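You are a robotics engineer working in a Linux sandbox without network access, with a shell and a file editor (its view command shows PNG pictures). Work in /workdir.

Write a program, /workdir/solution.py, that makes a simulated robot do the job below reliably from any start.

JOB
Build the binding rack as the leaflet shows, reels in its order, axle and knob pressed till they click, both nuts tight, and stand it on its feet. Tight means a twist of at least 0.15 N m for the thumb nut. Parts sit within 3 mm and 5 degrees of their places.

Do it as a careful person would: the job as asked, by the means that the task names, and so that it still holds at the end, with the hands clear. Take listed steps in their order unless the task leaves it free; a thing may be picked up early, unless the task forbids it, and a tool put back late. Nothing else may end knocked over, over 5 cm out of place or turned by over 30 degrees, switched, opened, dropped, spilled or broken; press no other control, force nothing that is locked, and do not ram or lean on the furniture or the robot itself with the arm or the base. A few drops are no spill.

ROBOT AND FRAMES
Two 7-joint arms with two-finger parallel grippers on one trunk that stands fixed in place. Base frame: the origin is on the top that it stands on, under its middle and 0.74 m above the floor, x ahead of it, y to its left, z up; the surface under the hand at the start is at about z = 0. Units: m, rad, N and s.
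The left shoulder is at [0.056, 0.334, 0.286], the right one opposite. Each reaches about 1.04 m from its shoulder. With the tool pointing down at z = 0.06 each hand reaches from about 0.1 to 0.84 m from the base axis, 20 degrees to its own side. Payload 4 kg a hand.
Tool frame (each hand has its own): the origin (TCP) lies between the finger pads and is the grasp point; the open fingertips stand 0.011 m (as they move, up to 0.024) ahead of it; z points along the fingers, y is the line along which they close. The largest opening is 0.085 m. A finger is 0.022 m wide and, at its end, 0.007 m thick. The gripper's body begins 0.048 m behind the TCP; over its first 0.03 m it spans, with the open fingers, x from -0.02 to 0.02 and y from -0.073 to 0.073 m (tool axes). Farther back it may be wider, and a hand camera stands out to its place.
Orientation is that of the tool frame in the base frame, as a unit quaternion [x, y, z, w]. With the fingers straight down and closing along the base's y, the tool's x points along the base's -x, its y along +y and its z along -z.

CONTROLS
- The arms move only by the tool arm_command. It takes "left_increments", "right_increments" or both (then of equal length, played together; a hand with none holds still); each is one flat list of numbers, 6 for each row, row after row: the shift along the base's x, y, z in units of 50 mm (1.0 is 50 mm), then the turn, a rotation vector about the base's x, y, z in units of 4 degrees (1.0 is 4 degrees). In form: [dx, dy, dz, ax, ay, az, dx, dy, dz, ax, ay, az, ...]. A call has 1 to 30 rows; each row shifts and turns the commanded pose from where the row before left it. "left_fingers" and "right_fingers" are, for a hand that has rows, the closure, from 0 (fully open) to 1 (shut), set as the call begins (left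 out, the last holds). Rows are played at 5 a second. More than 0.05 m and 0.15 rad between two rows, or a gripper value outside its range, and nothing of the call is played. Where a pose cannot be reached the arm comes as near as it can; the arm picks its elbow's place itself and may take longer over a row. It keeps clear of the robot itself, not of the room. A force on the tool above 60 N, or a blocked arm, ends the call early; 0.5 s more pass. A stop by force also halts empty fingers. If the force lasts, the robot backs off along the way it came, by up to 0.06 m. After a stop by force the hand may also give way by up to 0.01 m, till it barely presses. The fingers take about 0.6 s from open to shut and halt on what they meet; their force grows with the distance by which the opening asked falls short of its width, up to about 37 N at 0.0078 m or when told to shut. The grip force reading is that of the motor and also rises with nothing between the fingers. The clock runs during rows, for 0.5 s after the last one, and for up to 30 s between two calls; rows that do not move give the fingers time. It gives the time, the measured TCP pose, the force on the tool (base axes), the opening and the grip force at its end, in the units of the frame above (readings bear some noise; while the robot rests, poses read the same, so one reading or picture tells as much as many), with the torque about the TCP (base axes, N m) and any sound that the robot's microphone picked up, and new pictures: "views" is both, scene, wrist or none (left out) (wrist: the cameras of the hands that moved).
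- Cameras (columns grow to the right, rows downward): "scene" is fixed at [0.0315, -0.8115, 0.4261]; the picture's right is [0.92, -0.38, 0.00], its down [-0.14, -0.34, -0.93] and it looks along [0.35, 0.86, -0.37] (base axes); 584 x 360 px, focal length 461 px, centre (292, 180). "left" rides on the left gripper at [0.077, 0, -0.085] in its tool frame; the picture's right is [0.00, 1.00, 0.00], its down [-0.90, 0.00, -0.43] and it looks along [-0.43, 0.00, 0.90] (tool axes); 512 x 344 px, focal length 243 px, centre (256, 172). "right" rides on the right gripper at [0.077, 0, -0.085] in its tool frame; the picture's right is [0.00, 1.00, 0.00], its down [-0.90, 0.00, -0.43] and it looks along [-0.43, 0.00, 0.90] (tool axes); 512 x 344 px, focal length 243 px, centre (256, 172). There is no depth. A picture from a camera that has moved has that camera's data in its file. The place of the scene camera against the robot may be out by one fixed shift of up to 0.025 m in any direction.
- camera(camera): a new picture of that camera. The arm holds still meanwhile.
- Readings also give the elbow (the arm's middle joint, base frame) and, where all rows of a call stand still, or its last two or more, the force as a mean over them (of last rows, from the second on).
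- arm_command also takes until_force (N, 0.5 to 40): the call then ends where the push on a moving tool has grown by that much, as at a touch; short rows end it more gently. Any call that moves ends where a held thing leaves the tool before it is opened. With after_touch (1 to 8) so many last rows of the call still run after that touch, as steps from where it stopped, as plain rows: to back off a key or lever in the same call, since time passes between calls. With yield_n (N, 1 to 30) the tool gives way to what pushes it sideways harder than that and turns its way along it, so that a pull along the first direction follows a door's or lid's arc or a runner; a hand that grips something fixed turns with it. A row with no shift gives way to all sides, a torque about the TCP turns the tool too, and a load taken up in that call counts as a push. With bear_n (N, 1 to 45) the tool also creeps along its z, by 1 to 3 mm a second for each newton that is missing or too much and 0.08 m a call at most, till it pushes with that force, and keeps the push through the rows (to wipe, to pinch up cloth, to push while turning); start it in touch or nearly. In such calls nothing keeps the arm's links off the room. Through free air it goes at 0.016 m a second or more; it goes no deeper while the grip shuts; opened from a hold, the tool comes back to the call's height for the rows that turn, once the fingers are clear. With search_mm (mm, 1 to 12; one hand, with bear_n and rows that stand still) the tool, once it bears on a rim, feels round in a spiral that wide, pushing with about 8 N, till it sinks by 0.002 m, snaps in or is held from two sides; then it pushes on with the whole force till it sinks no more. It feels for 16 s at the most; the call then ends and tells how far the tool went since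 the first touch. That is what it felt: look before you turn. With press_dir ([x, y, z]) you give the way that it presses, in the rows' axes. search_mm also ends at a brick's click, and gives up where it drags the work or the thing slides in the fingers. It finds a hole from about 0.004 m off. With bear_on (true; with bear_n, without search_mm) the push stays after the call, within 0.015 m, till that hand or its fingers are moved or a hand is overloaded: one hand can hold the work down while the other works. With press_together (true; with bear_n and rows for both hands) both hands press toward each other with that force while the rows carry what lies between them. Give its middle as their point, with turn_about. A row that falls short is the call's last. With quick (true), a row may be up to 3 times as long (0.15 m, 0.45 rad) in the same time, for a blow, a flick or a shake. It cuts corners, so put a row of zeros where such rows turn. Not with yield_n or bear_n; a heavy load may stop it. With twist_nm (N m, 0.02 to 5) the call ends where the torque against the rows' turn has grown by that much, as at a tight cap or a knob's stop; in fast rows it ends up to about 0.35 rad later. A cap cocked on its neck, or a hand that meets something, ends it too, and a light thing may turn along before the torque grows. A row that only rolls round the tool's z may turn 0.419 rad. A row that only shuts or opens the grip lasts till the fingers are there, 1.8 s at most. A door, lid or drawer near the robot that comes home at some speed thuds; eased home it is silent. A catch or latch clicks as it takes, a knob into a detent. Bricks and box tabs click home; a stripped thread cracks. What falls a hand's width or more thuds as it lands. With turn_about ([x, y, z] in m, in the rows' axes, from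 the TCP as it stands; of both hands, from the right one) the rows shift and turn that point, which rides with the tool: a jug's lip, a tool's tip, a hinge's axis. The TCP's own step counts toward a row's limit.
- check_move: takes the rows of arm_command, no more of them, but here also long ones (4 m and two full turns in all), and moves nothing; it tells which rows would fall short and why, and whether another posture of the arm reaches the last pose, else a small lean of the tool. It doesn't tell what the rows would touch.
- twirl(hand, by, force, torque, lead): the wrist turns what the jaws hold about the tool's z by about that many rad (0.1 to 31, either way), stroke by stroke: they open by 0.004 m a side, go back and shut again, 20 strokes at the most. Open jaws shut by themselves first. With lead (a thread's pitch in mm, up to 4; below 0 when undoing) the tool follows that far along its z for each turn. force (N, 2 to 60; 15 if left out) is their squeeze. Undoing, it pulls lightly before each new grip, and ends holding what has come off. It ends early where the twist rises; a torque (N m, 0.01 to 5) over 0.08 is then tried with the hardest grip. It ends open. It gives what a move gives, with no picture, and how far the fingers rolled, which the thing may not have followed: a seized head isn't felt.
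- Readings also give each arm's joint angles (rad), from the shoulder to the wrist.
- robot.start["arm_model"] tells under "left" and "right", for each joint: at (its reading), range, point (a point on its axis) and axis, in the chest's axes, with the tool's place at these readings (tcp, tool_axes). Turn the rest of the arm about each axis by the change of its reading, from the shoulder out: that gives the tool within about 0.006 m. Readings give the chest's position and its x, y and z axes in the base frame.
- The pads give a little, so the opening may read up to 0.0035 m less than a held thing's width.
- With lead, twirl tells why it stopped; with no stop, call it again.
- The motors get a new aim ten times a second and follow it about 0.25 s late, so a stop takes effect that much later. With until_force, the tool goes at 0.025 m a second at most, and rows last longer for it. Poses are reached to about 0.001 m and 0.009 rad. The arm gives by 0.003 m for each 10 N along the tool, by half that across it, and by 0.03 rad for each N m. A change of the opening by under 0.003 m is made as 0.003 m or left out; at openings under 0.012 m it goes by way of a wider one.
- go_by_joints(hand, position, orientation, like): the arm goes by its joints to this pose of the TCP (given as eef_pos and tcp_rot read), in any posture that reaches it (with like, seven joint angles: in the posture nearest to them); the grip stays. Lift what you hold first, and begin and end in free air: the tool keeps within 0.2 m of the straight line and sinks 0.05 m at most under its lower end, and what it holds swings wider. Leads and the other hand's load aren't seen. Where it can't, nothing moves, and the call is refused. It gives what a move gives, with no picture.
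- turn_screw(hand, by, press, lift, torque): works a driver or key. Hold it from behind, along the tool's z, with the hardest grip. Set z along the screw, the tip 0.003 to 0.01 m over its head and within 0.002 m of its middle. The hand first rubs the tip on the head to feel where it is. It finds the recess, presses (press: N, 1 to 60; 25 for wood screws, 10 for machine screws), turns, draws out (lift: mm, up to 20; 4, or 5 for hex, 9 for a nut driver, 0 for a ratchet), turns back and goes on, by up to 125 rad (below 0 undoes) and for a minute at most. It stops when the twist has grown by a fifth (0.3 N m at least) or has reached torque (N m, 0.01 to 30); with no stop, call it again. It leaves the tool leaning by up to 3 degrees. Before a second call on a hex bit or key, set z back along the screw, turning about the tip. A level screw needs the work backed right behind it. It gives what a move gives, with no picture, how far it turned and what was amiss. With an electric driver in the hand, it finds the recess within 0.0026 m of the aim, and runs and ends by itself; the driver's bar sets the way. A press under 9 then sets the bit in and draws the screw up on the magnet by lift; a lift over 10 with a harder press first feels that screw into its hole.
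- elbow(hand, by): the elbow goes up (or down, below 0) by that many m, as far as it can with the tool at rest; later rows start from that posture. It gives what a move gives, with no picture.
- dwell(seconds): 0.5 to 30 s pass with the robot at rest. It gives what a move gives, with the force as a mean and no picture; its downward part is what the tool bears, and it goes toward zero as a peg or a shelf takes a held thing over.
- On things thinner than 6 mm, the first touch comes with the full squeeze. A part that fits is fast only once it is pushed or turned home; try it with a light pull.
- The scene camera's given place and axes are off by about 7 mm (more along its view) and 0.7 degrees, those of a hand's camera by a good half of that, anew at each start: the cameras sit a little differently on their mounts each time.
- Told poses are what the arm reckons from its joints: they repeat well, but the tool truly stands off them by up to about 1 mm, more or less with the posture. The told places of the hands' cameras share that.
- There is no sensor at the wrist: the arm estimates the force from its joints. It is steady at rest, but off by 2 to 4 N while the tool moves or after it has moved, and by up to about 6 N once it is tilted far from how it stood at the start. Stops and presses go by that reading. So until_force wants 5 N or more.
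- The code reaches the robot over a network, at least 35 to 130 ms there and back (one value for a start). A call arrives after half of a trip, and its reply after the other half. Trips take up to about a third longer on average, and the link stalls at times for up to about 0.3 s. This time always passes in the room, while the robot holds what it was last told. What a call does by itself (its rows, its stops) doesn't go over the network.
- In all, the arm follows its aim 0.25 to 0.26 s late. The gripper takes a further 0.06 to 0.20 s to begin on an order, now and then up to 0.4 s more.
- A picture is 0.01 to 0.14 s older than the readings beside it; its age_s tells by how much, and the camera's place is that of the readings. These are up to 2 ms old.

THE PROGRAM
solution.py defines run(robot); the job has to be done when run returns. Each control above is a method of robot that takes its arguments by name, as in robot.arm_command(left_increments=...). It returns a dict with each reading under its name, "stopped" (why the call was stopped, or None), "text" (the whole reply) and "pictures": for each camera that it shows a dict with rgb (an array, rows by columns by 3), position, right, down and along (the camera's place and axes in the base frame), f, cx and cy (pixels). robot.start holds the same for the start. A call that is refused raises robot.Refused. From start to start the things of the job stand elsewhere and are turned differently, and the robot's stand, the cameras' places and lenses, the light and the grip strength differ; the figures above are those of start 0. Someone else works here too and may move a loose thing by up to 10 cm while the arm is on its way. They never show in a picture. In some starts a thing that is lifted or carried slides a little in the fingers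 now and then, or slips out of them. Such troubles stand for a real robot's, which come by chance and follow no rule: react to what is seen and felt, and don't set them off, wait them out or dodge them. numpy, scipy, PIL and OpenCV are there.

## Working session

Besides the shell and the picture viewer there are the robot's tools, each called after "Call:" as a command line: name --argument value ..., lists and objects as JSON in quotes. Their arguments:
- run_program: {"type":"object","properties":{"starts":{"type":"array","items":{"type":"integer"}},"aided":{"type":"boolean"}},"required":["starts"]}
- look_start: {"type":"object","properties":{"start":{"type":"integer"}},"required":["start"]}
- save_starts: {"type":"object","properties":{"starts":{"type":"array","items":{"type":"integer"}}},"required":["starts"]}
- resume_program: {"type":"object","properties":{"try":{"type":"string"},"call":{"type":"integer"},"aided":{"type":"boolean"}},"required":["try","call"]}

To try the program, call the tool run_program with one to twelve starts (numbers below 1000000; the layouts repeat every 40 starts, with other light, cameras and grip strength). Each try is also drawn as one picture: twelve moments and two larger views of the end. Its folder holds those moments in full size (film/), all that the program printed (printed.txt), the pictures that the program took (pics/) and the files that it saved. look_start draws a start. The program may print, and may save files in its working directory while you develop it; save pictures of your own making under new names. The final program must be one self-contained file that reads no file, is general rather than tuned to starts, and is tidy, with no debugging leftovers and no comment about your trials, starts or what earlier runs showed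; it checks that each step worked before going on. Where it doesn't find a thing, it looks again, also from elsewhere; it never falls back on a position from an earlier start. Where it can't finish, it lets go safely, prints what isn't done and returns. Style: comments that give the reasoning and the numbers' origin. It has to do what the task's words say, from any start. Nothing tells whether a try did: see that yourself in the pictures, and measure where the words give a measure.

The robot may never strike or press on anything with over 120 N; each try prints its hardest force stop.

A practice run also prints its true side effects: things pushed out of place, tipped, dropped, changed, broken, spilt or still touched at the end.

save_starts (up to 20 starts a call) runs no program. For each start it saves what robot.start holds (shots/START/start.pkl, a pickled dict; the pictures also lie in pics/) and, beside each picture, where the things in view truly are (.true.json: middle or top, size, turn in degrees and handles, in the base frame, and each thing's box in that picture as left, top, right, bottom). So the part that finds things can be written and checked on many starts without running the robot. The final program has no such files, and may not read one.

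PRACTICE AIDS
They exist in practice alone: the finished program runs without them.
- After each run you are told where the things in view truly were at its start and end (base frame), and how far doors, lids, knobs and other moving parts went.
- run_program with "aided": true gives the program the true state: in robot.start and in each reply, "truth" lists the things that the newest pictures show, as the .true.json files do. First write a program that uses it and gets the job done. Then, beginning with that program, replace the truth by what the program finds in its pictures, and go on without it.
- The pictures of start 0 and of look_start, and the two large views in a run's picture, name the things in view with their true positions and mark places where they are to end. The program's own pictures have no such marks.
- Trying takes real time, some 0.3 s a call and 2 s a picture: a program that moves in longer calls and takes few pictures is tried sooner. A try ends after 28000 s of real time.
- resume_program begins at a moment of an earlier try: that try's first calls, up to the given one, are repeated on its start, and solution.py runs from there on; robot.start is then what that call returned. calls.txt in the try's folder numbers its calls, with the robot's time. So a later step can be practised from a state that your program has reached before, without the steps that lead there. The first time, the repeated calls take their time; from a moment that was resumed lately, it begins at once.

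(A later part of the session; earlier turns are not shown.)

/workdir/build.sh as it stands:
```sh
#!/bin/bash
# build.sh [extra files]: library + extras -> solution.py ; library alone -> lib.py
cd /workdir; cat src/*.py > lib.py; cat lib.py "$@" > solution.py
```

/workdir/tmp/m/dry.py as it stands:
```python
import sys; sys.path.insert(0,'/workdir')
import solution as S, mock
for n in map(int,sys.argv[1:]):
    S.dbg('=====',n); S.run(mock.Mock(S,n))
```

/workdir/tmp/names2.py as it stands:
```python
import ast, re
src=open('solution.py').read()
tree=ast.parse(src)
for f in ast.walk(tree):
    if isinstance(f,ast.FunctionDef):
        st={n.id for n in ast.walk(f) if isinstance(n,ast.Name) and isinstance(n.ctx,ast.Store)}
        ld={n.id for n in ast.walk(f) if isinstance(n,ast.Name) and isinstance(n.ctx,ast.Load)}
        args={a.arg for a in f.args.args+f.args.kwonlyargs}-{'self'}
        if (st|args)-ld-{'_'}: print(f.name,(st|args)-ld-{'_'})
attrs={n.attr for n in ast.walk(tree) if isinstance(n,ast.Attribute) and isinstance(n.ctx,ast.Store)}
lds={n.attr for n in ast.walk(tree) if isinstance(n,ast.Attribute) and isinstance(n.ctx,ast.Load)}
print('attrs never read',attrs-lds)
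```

```bash
cd /workdir && grep -v -E "^ +[0-9]+ t" runs/051_start436/dev.txt | cut -c1-220 | tail -40; cat exp/w50.py; tail -70 runs/051_start436/dev.txt | cut -c1-200
```

```text
== rescue sleeve [0.5914 0.6386 0.009 ] 0
    measure v546 sleeve True 54/0.91 54/0.78 54/0.78 moved [ 4.2 -0.4 -0. ] turn [ 0.  -0.   0.2] est-true [-0.4 -2.8 -0. ] tilt 90
== find sleeve [0.6391 0.5485 0.009 ] 0
    OFF v561 rail sleeve [0.596, 0.635, 0.009] tilt 90 nearest sleeve [ -0. -87.  -0.]  lost
    OFF v564 rail sleeve [0.596, 0.635, 0.009] tilt 90 nearest sleeve [ -0. -87.  -0.]  lost
    OFF v567 rail sleeve [0.596, 0.635, 0.009] tilt 90 nearest sleeve [ -0. -87.  -0.]  lost
    sightings v561 3 size 0.39 0.78 [0.597 0.634 0.009] t90 cpu 3
    find -> [0.5968 0.6343 0.009 ] tilt 90  None est-true [ 0.8 -0.7 -0. ] tilt 90 cpu 4
    rescue -> True cpu 4
== rescue sleeve [0.5968 0.6343 0.009 ] 1
    measure v573 sleeve True 54/0.87 54/0.89 54/0.83 moved [-0.7 -0.5 -0. ] turn [ 0.  -0.   0.2] est-true [ 0.  -1.2 -0. ] tilt 90
== find sleeve [0.6395 0.5441 0.009 ] 0
    OFF v587 rail sleeve [0.597, 0.621, 0.009] tilt 90 nearest sleeve [ -1. -77.  -0.]  lost
    OFF v590 rail sleeve [0.597, 0.621, 0.009] tilt 90 nearest sleeve [ -1. -77.  -0.]  lost
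    OFF v593 rail sleeve [0.597, 0.621, 0.009] tilt 90 nearest sleeve [ -1. -77.  -0.]  lost
    sightings v587 3 size 0.39 1.00 [0.597 0.621 0.009] t90 cpu 1
    find -> [0.5971 0.6212 0.009 ] tilt 90  None est-true [ 0.1  0.2 -0. ] tilt 90 cpu 1
    rescue -> True cpu 2
== rescue sleeve [0.5971 0.6212 0.009 ] 2
    measure v599 sleeve True 54/0.94 54/0.61 54/0.61 moved [-0.9 -0.5 -0. ] turn [-0. -0. -0.] est-true [-0.9 -0.3 -0. ] tilt 90
== find sleeve [0.6396 0.5306 0.009 ] 0
    OFF v613 rail sleeve [0.597, 0.607, 0.009] tilt 90 nearest sleeve [ -1. -76.  -0.]  lost
    OFF v616 rail sleeve [0.597, 0.607, 0.009] tilt 90 nearest sleeve [ -1. -76.  -0.]  lost
    OFF v619 rail sleeve [0.597, 0.607, 0.009] tilt 90 nearest sleeve [ -1. -76.  -0.]  lost
    sightings v613 3 size 0.39 0.98 [0.597 0.608 0.009] t90 cpu 1
    find -> [0.5974 0.6075 0.009 ] tilt 90  None est-true [ 0.4  0.5 -0. ] tilt 90 cpu 2
    rescue -> True cpu 2
real 474 s, cpu 9 s
def experiment(job,extra):
    s=job.all('sleeve')[0]
    for _ in range(3):
        if s.middle[1]>0.62: job.rescue(s)
def _s(self,thing,places):
    for views,low,high in self.searches([(np.append(thing.middle[:2],0.02),0.34,0.25)]):
        yield from Search(views,low,high,thing,[t for t in self.things if not t.lost],self.fixtures).sightings(places)[:1]
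Lookout.sightings=_s
  554 t1193 r368 arm_c l 5  [0.5914 0.5234 0.1037] F [0.4 0.8 1.5] w 0.0059  
== find sleeve [0.6391 0.5485 0.009 ] 0
  555 t1197 r370 arm_c l 15  [0.5913 0.524  0.1788] F [ 0.5 -0.4 -0.4] w 0.0059  
  556 t1198 r371 arm_c l 1 {'left_fingers': 0.0} [0.5912 0.524  0.1779] F [-0.1  0.5  0.4] w 0.0851  
  557 t1202 r373 go_by l   [0.4863 0.18   0.3715] F [0.5 1.2 1.6] w 0.0851 dq 0.04 
  558 t1206 r375 go_by l   [0.6353 0.1374 0.3624] F [ 0.8 -0.8  2.6] w 0.0851 dq 0.01 
  559 t1209 r377 go_by l   [0.5956 0.4789 0.2417] F [ 1.1 -0.1  1.5] w 0.0851 dq 0.01 
    OFF v561 rail sleeve [0.596, 0.635, 0.009] tilt 90 nearest sleeve [ -0. -87.  -0.]  lost
  562 t1213 r379 go_by l   [0.4811 0.4821 0.2114] F [-0.2  0.7  0.3] w 0.0851 dq 0.01 
    OFF v564 rail sleeve [0.596, 0.635, 0.009] tilt 90 nearest sleeve [ -0. -87.  -0.]  lost
  565 t1222 r384 go_by l   [0.5964 0.5478 0.2525] F [-1.  -0.4  1.9] w 0.0851 dq 0.01 
    OFF v567 rail sleeve [0.596, 0.635, 0.009] tilt 90 nearest sleeve [ -0. -87.  -0.]  lost
    sightings v561 3 size 0.39 0.78 [0.597 0.634 0.009] t90 cpu 3
    find -> [0.5968 0.6343 0.009 ] tilt 90  None est-true [ 0.8 -0.7 -0. ] tilt 90 cpu 4
    rescue -> True cpu 4
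== rescue sleeve [0.5968 0.6343 0.009 ] 1
  568 t1228 r392 arm_c l 1 {'left_fingers': 1.0} [0.5963 0.5486 0.2521] F [-1.2 -1.   1.7] w 0.0  
  569 t1231 r395 go_by l   [0.6491 0.3567 0.2975] F [2.4 0.1 1.5] w 0.0 dq 0.01 
  570 t1233 r397 go_by l   [0.5394 0.3845 0.3017] F [-0.6 -1.8  0.8] w 0.0 dq 0.02 
  571 t1237 r400 go_by l   [0.5969 0.5206 0.1046] F [ 1.6 -0.6 -0.2] w 0.0 dq 0.01 
    measure v573 sleeve True 54/0.87 54/0.89 54/0.83 moved [-0.7 -0.5 -0. ] turn [ 0.  -0.   0.2] est-true [ 0.  -1.2 -0. ] tilt 90
  574 t1240 r402 arm_c l 7  [0.5971 0.5901 0.0434] F [0.7 0.4 1.3] w 0.0  
  575 t1243 r405 arm_c l 14 {'until_force': 7.0} [0.5955 0.6242 0.0442] F [ 1.6  0.2 -0.1] w 0.0  
  576 t1245 r407 arm_c l 8 {'until_force': 7.0} [0.5957 0.6241 0.0359] F [ 0.  -0.3  3.4] w 0.0  
  577 t1250 r411 arm_c l 19  [0.5953 0.5342 0.0323] F [ 1.6 -0.6  0.2] w 0.0  
  578 t1251 r411 arm_c l 1 {'left_fingers': 0.94} [0.5951 0.5344 0.0322] F [ 1.7 -0.5  0.1] w 0.0059  
  579 t1252 r412 arm_c l 4  [0.5956 0.534  0.0546] F [2.1 0.9 1. ] w 0.0059  
  580 t1254 r413 arm_c l 5  [0.5974 0.52   0.1036] F [1.6 0.8 0.6] w 0.0059  
== find sleeve [0.6395 0.5441 0.009 ] 0
  581 t1257 r415 arm_c l 15  [0.5974 0.5198 0.1786] F [0.  0.7 0.5] w 0.0059  
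  582 t1259 r416 arm_c l 1 {'left_fingers': 0.0} [0.5972 0.5198 0.1786] F [-0.5  0.3  0.2] w 0.0851  
  583 t1263 r418 go_by l   [0.4859 0.1805 0.3715] F [ 2.  -0.2  0.7] w 0.0851 dq 0.04 
  584 t1266 r420 go_by l   [0.6337 0.135  0.3627] F [0.3 0.5 2.7] w 0.0851 dq 0.03 
  585 t1269 r422 go_by l   [0.5959 0.4749 0.2415] F [0.1 0.4 2.9] w 0.0851 dq 0.01 
    OFF v587 rail sleeve [0.597, 0.621, 0.009] tilt 90 nearest sleeve [ -1. -77.  -0.]  lost
  588 t1274 r425 go_by l   [0.4807 0.4776 0.2107] F [ 0.1 -0.5 -0.1] w 0.0851 dq 0.01 
    OFF v590 rail sleeve [0.597, 0.621, 0.009] tilt 90 nearest sleeve [ -1. -77.  -0.]  lost
  591 t1282 r430 go_by l   [0.5968 0.5443 0.2524] F [1.8 0.4 1.9] w 0.0851 dq 0.02 
    OFF v593 rail sleeve [0.597, 0.621, 0.009] tilt 90 nearest sleeve [ -1. -77.  -0.]  lost
    sightings v587 3 size 0.39 1.00 [0.597 0.621 0.009] t90 cpu 1
    find -> [0.5971 0.6212 0.009 ] tilt 90  None est-true [ 0.1  0.2 -0. ] tilt 90 cpu 1
    rescue -> True cpu 2
== rescue sleeve [0.5971 0.6212 0.009 ] 2
  594 t1286 r434 arm_c l 1 {'left_fingers': 1.0} [0.5967 0.5444 0.2524] F [1.8 0.2 2. ] w 0.0  
  595 t1289 r436 go_by l   [0.6486 0.3547 0.2989] F [0.5 0.4 2. ] w 0.0 dq 0.02 
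  596 t1291 r438 go_by l   [0.539  0.3848 0.2999] F [2.3 0.3 0.3] w 0.0 dq 0.01 
  597 t1295 r441 go_by l   [0.5968 0.5071 0.1037] F [ 1.6 -0.6  0.5] w 0.0 dq 0.00 
    measure v599 sleeve True 54/0.94 54/0.61 54/0.61 moved [-0.9 -0.5 -0. ] turn [-0. -0. -0.] est-true [-0.9 -0.3 -0. ] tilt 90
  600 t1298 r444 arm_c l 7  [0.5968 0.5774 0.0436] F [ 1.   0.9 -0.1] w 0.0  
  601 t1301 r446 arm_c l 14 {'until_force': 7.0} [0.596  0.6115 0.044 ] F [ 1.   1.  -0.3] w 0.0  
  602 t1304 r448 arm_c l 8 {'until_force': 7.0} [0.596  0.6124 0.0352] F [-0.3  1.4  3.4] w 0.0  
  603 t1308 r453 arm_c l 19  [0.5958 0.5213 0.0318] F [ 2.4  0.3 -0.1] w 0.0  
  604 t1309 r453 arm_c l 1 {'left_fingers': 0.94} [0.5957 0.5215 0.0316] F [2.1 0.3 0. ] w 0.0059  
  605 t1310 r454 arm_c l 4  [0.5958 0.5214 0.0546] F [0.8 0.9 0.1] w 0.0059  
  606 t1312 r455 arm_c l 5  [0.597  0.5068 0.1034] F [ 1.7 -0.6 -1. ] w 0.0059  
== find sleeve [0.6396 0.5306 0.009 ] 0
  607 t1316 r457 arm_c l 15  [0.5972 0.5073 0.1784] F [-0.9  1.2  0.9] w 0.0059  
  608 t1317 r458 arm_c l 1 {'left_fingers': 0.0} [0.5972 0.5073 0.1784] F [-0.9  1.1  1. ] w 0.0851  
  609 t1321 r461 go_by l   [0.4852 0.1809 0.3702] F [ 1.9 -0.7  1.4] w 0.0851 dq 0.09 
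  610 t1324 r463 go_by l   [0.6289 0.1308 0.3612] F [ 0.1 -0.1  1.8] w 0.0851 dq 0.01 
  611 t1327 r465 go_by l   [0.5955 0.4615 0.2421] F [-0.1  2.2  2.8] w 0.0851 dq 0.01 
    OFF v613 rail sleeve [0.597, 0.607, 0.009] tilt 90 nearest sleeve [ -1. -76.  -0.]  lost
  614 t1333 r468 go_by l   [0.5972 0.5313 0.2524] F [0.4 1.4 1.2] w 0.0851 dq 0.00 
    OFF v616 rail sleeve [0.597, 0.607, 0.009] tilt 90 nearest sleeve [ -1. -76.  -0.]  lost
  617 t1338 r472 go_by l   [0.5963 0.5317 0.252 ] F [-0.8  0.   1.4] w 0.0851 dq 0.03 
    OFF v619 rail sleeve [0.597, 0.607, 0.009] tilt 90 nearest sleeve [ -1. -76.  -0.]  lost
    sightings v613 3 size 0.39 0.98 [0.597 0.608 0.009] t90 cpu 1
    find -> [0.5974 0.6075 0.009 ] tilt 90  None est-true [ 0.4  0.5 -0. ] tilt 90 cpu 2
    rescue -> True cpu 2
real 474 s, cpu 9 s
```

View /workdir/runs/051_start436/film.png

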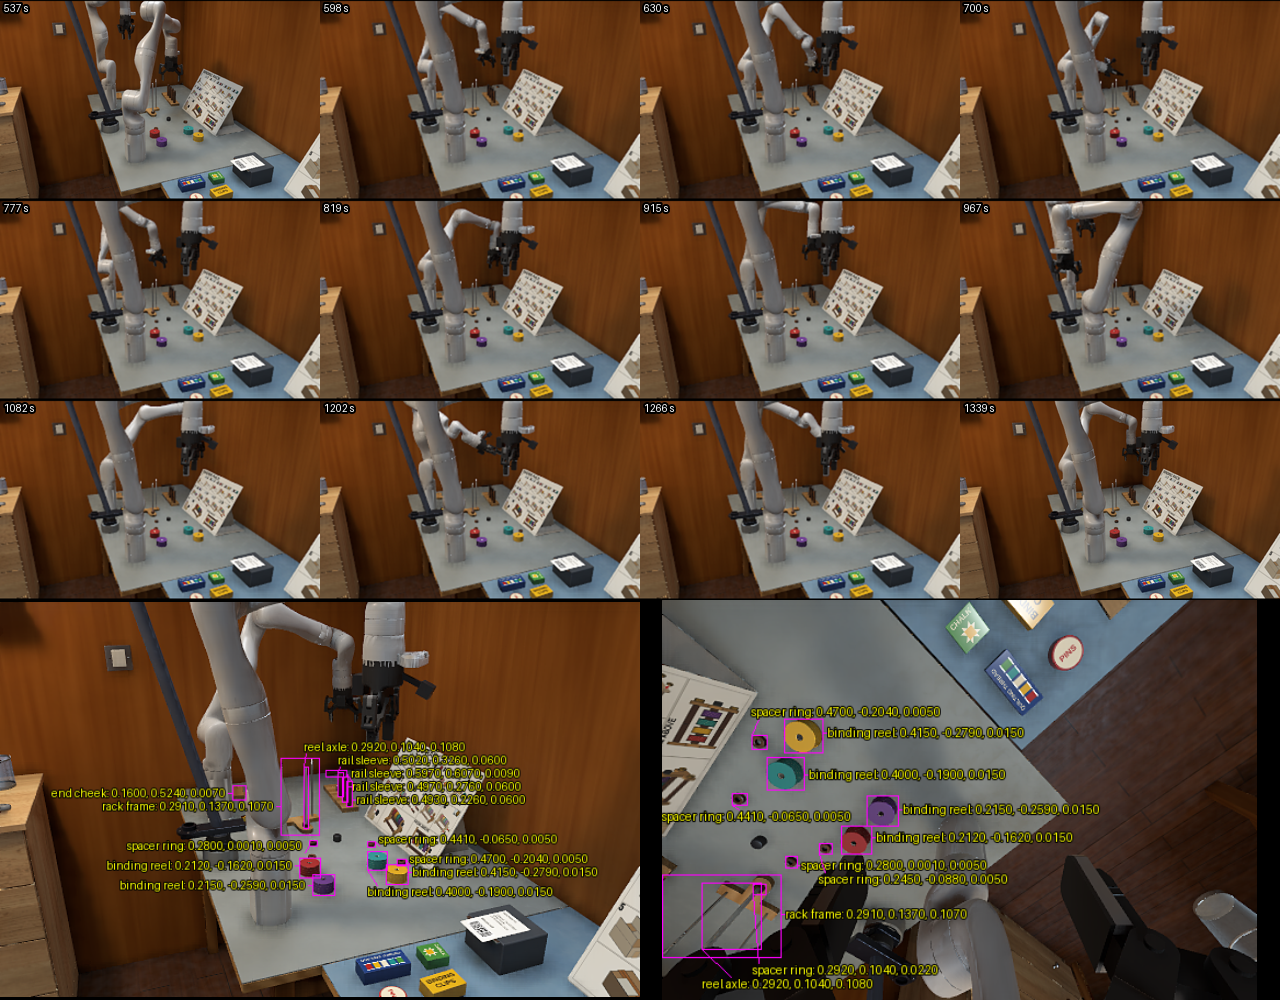

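```bash
cd /workdir && ./build.sh && ./py tmp/names2.py; awk 'length>125' solution.py | wc -l; awk '{ if (length>m) m=length } END {print m}' solution.py; awk '{ if (length>m) m=length } END {print m}' final_v2.py; wc -l solution.py; sed -n 1,330p src/k_job.py
```

```text
attrs never read set()
2
127
127
2883 solution.py
# ---------------------------------------------------------------------------------- the job
STACK = [('spacer', SPACER_SEATS[0])] + [
    step for k in range(4) for step in (('reel', REEL_SEATS[k]), ('spacer', SPACER_SEATS[k + 1]))]
STEPS = ([('axle', AXLE_SEAT)] + STACK + [('sleeve', seat) for seat in SLEEVE_SEATS]
         + [('cheek', CHEEK_SEAT)] + [('nut', seat) for seat in NUT_SEATS] + [('knob', KNOB_SEAT)])
THREAD = 0.019           # length of a rod's thread, at whose end a part can rest on the shank
# How far over its seat a part may stop and be let go. A nut sinks 6 mm before its thread
# catches. The cheek has to be past the rods' shoulders, 8 mm over its seat.
SLACK = {'axle': 0.008, 'cheek': 0.004, 'nut': 0.0102, 'knob': 0.007}
# Where else over its seat a part can come to rest on its shaft.
PERCHES = {'nut': (0.003, 0.0065), 'knob': (0.002,), 'axle': (0.003,)}
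# How hard a push fit is pressed while it is held. At about 27 N it slides between the pads,
# and then the palm pushes the axle on; the knob is better finished with the fingertips.
PRESS_IN_GRIP = {'axle': 50, 'knob': 27}
TRIES = 10


class Job(RackHandler):
    def __init__(self, robot):
        super().__init__(robot)
        self.done = 0            # how many steps are finished
        self.tight = set()       # the nuts that have been tightened
        self.cleared = set()     # things that were moved out of the way for the task at hand

    @property
    def push_fits(self):
        return [part for part in self.frame.riders if part.kind in PRESS_IN_GRIP]

    def place_for(self, step):
        kind, seat = STEPS[step]
        return Place(self.frame, seat, AXLE_STUB if kind == 'axle' else TIP_Z - seat.p[2], SLACK.get(kind, 0.008))

    def parts_for(self, step):
        kind, seat = STEPS[step]
        colour = self.order[REEL_SEATS.index(seat)] if kind == 'reel' else None
        return [part for part in self.all(kind) if part.colour == colour and part not in self.frame.riders[:step]]

    def likely_places(self, thing):
        """Where a lost thing may well be, as (carrier or None, seat).

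        The rack lies or stands; a part may have slid down its shaft or back into the holder.
        """
        if thing is self.frame:
            degrees = np.degrees(np.arccos(np.clip(thing.pose.R[2, 2], -1, 1)))
            poses = [tipped(thing.pose, end - degrees) for end in (0, 90)]
            return [(None, pose.raised(z - pose.p[2])) for pose, z in zip(poses, (0, -FOOT))]
        seats = [(place.carrier, place.seat) for place in self.holder_places(thing)]
        if self.done < len(STEPS) and thing in self.parts_for(self.done):
            seat = STEPS[self.done][1]
            seats += [(self.frame, seat.raised(dz)) for dz in (0, *PERCHES.get(thing.kind, ()))]
            if thing.kind in ('sleeve', 'cheek'):
                seats += [(self.frame, Pose(flat(seat.p) + (TIP_Z - THREAD) * Z))]
        unmoved = [(thing.carrier, thing.seat)] if thing.carrier or thing.pose.p[2] < 0.002 else []
        return unmoved + [(carrier, seat) for carrier, seat in seats
                          if np.hypot(*(carrier.pose.at(seat.p) - thing.pose.p)[:2]) < 0.1]

    def find_lost(self):
        """Find what is astray, carriers and tall parts first. One search may show that more is missing."""
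        for _ in self.things:
            lost = [thing for thing in self.things if thing.lost]
            if not lost:
                return
            thing = max(lost, key=lambda thing: (len(thing.riders), thing.kind in BOARDS, thing.height))
            self.find(thing, self.likely_places(thing))
        raise Trouble('things keep going astray')

    def spare_places(self, thing, hold, opening):
        """Yield places to be rid of a part that is held like this.

        It is to stand on the bench, or else to lie there so that it can be taken up for its
        seat, or to go back into the holder. Failing all that, it goes down just as it sits
        in the fingers. A few mm are left for fingertips that reach past it.
        """
        def on_bench(attitudes, yaws):
            return [Place(None, spot @ lying(0.004 * Z, np.radians(yaw)) @ attitude, slack=0.03)
                    for spot, attitude, yaw in itertools.product(spots, attitudes, yaws)]

        kind, spots, tool = thing.kind, self.free_poses(thing)[:8], Pose(R=tool_axes(0))
        if kind != 'axle':
            yield from on_bench([Pose(), flipped(Pose(), thing)][:1 if kind in ('knob', 'cheek') else 2], [0])
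        if kind != 'cheek':
            yield from self.handiest(thing, on_bench(resting_poses(kind, True)[:1], range(0, 360, 30)))
        yield from self.holder_places(thing)
        lowest = min(box_corners(tool @ pose, half)[:, 2].min() for pose, half in hand_boxes(opening) + thing.boxes(hold))
        yield from on_bench([tool.raised(-lowest) @ hold], range(0, 360, 120))

    def handiest(self, thing, places):
        """Of places for a part to lie in, those from which it can be brought to its seat, the best first."""
        seat = self.place_for(next(k for k in range(self.done, len(STEPS)) if thing in self.parts_for(k)))
        with supposing(thing, places[0].seat):
            usable = [(put.cost, hand, grip) for hand, grip in itertools.product(HANDS, grips(thing, (38, 48)))
                      for put in self.put_ways(hand, thing, grip.pose.inverse(), grip.opening, seat)[:1]]
        costs = {}
        for place, (cost, hand, grip) in itertools.product(places, usable):
            with supposing(thing, place.seat):
                for way in self.take_ways(hand, thing, grip)[:1]:
                    costs[place] = min(costs.get(place, np.inf), cost + way.cost)
        # If it has been laid down before to no avail, the next best place gets its turn.
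        return np.roll(sorted(costs, key=costs.get), min(0, 1 - thing.rescues))

    def put_down(self, hand):
        """Get rid of the held part, and see how it comes to lie."""
        thing = self.held[hand]
        load = thing, self.hold[hand], thing.gripped + SPARE_OPENING
        self.go_home(other(hand))
        place = next((place for place in self.spare_places(*load) if self.reach(self.put_ways(hand, *load, place)[:2])), None)
        if place:
            self.lower(hand, place)
        else:
            # With no way to anywhere better, it is set on whatever is under it.
            top = self.pose(hand)
            self.way_out[hand] = load[2], top.p[2], top
            self.move(hand, top.raised(-top.p[2]), step=0.005, touch=TOUCH)
            place = Place(None, thing.pose)
        self.let_go(hand, place)
        if not place.carrier:
            self.find(thing)

    def unjam(self, axle):
        """Right the axle if it stands aslant in a hole; pulled out like that, it would lift the board."""
        holes = [Place(carrier, seat) for carrier, seat in self.likely_places(axle)
                 if carrier and np.linalg.norm(carrier.pose.at(seat.p) - axle.pose.p) < AXLE_STUB]
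        righting = Pose(axle.pose.p, swing(axle.pose.R[:, 2], Z)) @ Pose(-axle.pose.p)
        for way in self.rescue_ways(axle) if holes and not axle.fallen else []:
            hand, opening, poses = way.hand, way.tag.opening, [righting @ pose for pose in way.poses]
            room = dict(opening=opening, without=axle, others=self.at_home(other(hand)))
            if self.ways(hand, [(0, poses, None)], **room) and self.approach(way):
                self.take(axle, way)
                self.way_out[hand] = opening, 0, poses[0]
                self.move(hand, self.tool_for(hand, Pose(axle.pose.p)), step=0.004, touch=TOUCH + 3)
                self.move(hand, self.pose(hand).raised(-AXLE_STUB), step=0.002, touch=TOUCH)
                self.let_go(hand, holes[0])
                return True
        return False

    def rescue(self, thing):
        """Take a part out of an awkward spot, and put it in the open; False if nothing serves."""
        thing.rescues += 1
        if thing.kind == 'axle' and thing.rescues < 3 and self.unjam(thing):
            return True
        touching = {t.carrier or t for t in self.things
                    if t is not thing and t.kind != 'leaflet' and room_taken(thing, [t], 0.005)}
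        hand = self.fetch((thing, way) for way in self.rescue_ways(thing))
        if hand:
            # What it was caught on may have come along for a bit.
            view = self.look(hand)
            for near in touching:
                self.measure(view, near)
            self.put_down(hand)
            return True
        return thing.kind in TURNED and (thing.middle[:2] > self.corner - 0.08).any() and self.drag(thing)

    def relocate(self, thing, poses, wanted):
        """Move a thing to the first of these poses that it can get to and where wanted() holds."""
        for pose in poses:
            place = Place(None, pose)
            if thing is self.frame:
                ways = self.shifts(pose)
            else:
                ways = list(itertools.islice(self.plans([thing], place), 2))
            with supposing(thing, pose):
                if not (ways and wanted()):
                    continue
            if thing is self.frame:
                if self.move_rack(ways):
                    return True
            elif hand := self.fetch(ways):
                self.lower(hand, place)
                self.let_go(hand, place)
                return True
        return False

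    def make_room(self, wanted, things):
        """Move one of these things, or of their neighbours, to where wanted() holds.

        Grips with room to spare come first. If no single move does it, a neighbour is
        cleared away to give the next try more room.
        """
        def helps(thing, pose):
            with supposing(thing, pose):
                return wanted()

        def spots(thing):
            return self.free_poses(thing)[:60 if thing.kind in BOARDS else 6]

        neighbours = self.neighbours(things)
        culprits = things[:1] + [thing for thing in neighbours if helps(thing, Pose((-2, 0, 0)))]
        if (any(self.relocate(thing, spots(thing), wanted) for thing in culprits)
                or any(thing is not self.frame and any(helps(thing, pose) for pose in spots(thing)[:2])
                       and self.rescue(thing) for thing in culprits)
                or any(self.relocate(thing, spots(thing), wanted) for thing in things[1:])):
            return
        for thing in neighbours:
            away = [pose for pose in self.free_poses(thing)
                    if all(np.linalg.norm(pose.p - near.middle) > 0.25 for near in things)]
            if thing not in self.cleared and self.relocate(thing, away[:6], lambda: True):
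                return self.cleared.add(thing)
        raise NoRoom(things)

    def workable(self):
        """Whether, with the frame where it is, a hand gets to each seat and to both nuts with ease."""
        before = [(thing, thing.carrier, thing.seat) for thing in self.things if thing.carrier is not self.frame]
        try:
            for step in range(self.done, len(STEPS)):
                place, part = self.place_for(step), self.parts_for(step)[0]
                part.put_on(self.frame, place.seat)
                if part.kind == 'nut':
                    costs = (cost - 1 for cost, *_ in self.screw_plans(part))
                else:
                    costs = (way.cost for grip in grips(part, USUAL_LEANS.get(part.kind, (38, 0))) for hand in HANDS
                             for way in self.put_ways(hand, part, grip.pose.inverse(), grip.opening, place))
                if not any(cost < EASY for cost in costs):
                    return False
            return True
        finally:
            for thing, carrier, seat in before:
                thing.put_on(carrier, seat)

    def neighbours(self, things):
        """The loose things near these, the nearest first."""
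        loose = {t: min(np.linalg.norm(flat(t.middle - thing.middle)) for thing in things) for t in self.things
                 if t.carrier is None and t.kind not in ('leaflet', 'holder', 'axle') and t not in things}
        return sorted((t for t in loose if loose[t] < 0.3), key=loose.get)

    def install(self):
        """Put the next part on."""
        place, parts = self.place_for(self.done), self.parts_for(self.done)
        if any(part.carrier is self.frame and part.seat.distance(place.seat)[0] < place.slack for part in parts):
            return
        hand = next((hand for hand in HANDS if self.held[hand] in parts), None)
        for _ in range(5):
            hand = hand or self.fetch(self.plans(parts, place))
            if hand:
                part = self.held[hand]
                part.turned = 0.0
                self.lower(hand, place)
                if part.kind in PRESS_IN_GRIP:
                    self.press(hand, len(self.push_fits) + 1, PRESS_IN_GRIP[part.kind])
                return self.let_go(hand, place)
            self.make_room(lambda: any(self.plans(parts, place)),
                           [part for part in parts if part.carrier is None][:1] + [self.frame])
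        raise Trouble(f'the {parts[0].name} cannot be taken as its seat requires')

    def press_home(self):
        """If a push fit has not clicked, or has come out again, press on the topmost one with shut fingertips."""
        wanted, part = len(self.push_fits), self.push_fits[-1]
        if self.clicks >= wanted:
            return
        top = part.pose.at((0, 0, part.height)) + (finger_reach(0) + 0.025) * Z
        ways = []
        for hand in HANDS:
            poses = [Pose(top, tool_axes(side)) for side in np.radians(np.arange(0, 360, 30))]
            ways += self.ways(hand, [(0, [pose.raised(0.03), pose.raised(-0.025)], None) for pose in poses],
                              opening=0.0, mate=self.frame, others=self.at_home(other(hand)))
        for way in sorted(ways, key=lambda way: way.cost)[:6]:
            hand = way.hand
            self.go_home(other(hand))
            if self.reach([way]):
                self.measure(self.look(hand), self.frame)
                self.set_opening(hand, 0)
                self.way_out[hand] = 0, way.poses[0].p[2], way.poses[0]
                self.settle(hand, Pose(flat(part.pose.p) + top[2] * Z, way.poses[0].R))
                touched = self.move(hand, self.pose(hand).raised(-0.032), step=0.004, touch=TOUCH)
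                if touched:
                    self.press(hand, wanted)
                # Short of home it stands at least 2 mm higher. If it is down, its click went unheard.
                if self.clicks < wanted and not (touched and self.pose(hand).p[2] < top[2] - 0.024):
                    part.lost = True
                    raise Trouble(f'the {part.name} did not click')
                self.heard['snap'] += wanted - self.clicks
                self.withdraw(hand)
                return
        raise Trouble(f'no free way leads to the top of the {part.name}')

    def tighten(self, nut):
        for _ in range(3):
            if self.screw(nut, self.screw_plans(nut)):
                return
            self.make_room(lambda: self.screw_plans(nut), [self.frame])
        raise Trouble('the hands find no room to tighten a nut')

    def step(self):
        """Put the next part on, and make it fast if it is one of those. The last step stands the rack up."""
        if self.done == len(STEPS):
            self.stand_up()
        else:
            self.install()
            part = self.frame.riders[self.done]
            if part.kind == 'nut' and part not in self.tight:
                self.tighten(part)
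                self.tight.add(part)
            self.press_home()
        self.done += 1

    def stand_up(self):
        """Tip the rack onto its feet, first turning it to where an arm can do that with ease."""
        for limit in EASY * np.array([1, 1.5, 2, 3]):
            if self.frame.fallen:
                return
            self.press_home()
            if self.move_rack(self.tippings(limit)):
                return
            with contextlib.suppress(NoRoom):
                self.make_room(lambda: self.tippings(limit), [self.frame])
        raise Trouble('the hands find no room to stand the rack up')

    def sort_out(self):
        """Make a fresh start: hands out of close quarters and empty, all things found and in the open."""
        for hand in sorted(HANDS, key=lambda hand: -self.pose(hand).p[2]):
            self.withdraw(hand)
        self.find_lost()
        self.done = min(self.done, len(self.frame.riders))
        # The part that is due gets a second try before it is put down and taken anew.
        due = self.parts_for(self.done) if len(self.frame.riders) == self.done < len(STEPS) else []
        for hand, thing in self.held.items():
            if thing and (thing not in due or thing.mishaps > 1):
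                self.put_down(hand)
        for thing in self.things:
            if thing.askew and not any(self.held.values()):
                self.rescue(thing)

    def persist(self, task):
        """Do a task; after each mishap sort things out and go at it again."""
        self.cleared.clear()
        tries = 0
        while tries < TRIES:
            try:
                self.sort_out()
                return task()
            except (Trouble, self.robot.Refused) as mishap:
```

```bash
cd /workdir && timeout 500 ./py tmp/dry.py 0 2>&1 | tail -8
```

```text
0 OK cpu 48 t 516 ax:l0/0.3 sp:r38/0.2 re:r38/0.4 sp:r38/0.2 re:r38/0.2 sp:r38/0.3 re:r38/0.3 sp:r38/0.4 re:r38/0.4 sp:r38/0.5 sl:l38/0.3 sl:l38/0.1 sl:l38/0.1 sl:l38/0.1 ch:l25/0.2 nu:l0/0.5 RACK:l55/0.4[3]@0.26,0.07,92 turn r 4.5 nu:l38/0.2 RACK:r55/0.3[3]@0.26,0.07,92 turn l 4.5 kn:r0/0.4 ROOM(frame RACK:l20/0.3[7]@0.26,0.07,92 19s) RACK:l68/1.2[9]@0.30,0.07,-45
```

```bash
cd /workdir && cp solution.py final_v3.py && rm -rf src_old9 && cp -r src src_old9 && grep -c "_STATE\|dev.txt" solution.py; ls runs | sed 's/.*start//' | sort -n | uniq | tr '\n' ' '
```

```text
0
0 x436 1 2 3 4 5 6 7 8 9 10 11 12 13 14 15 16 17 18 19 20 21 22 24 25 27 28 29 30 31 32 33 34 35 36 37 38 39 41 42 46 48 50 51 53 54 57 58 61 65 80 81 82 83 84 85 86 87 88 93 95 96 97 98 99 100 101 102 103 104 105 106 107 129 130 131 132 134 137 138 139 140 141 142 143 144 145 146 147 160 161 162 163 164 165 166 167 401 404 408 411 415 418 422 425 429 432 436 439 
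```

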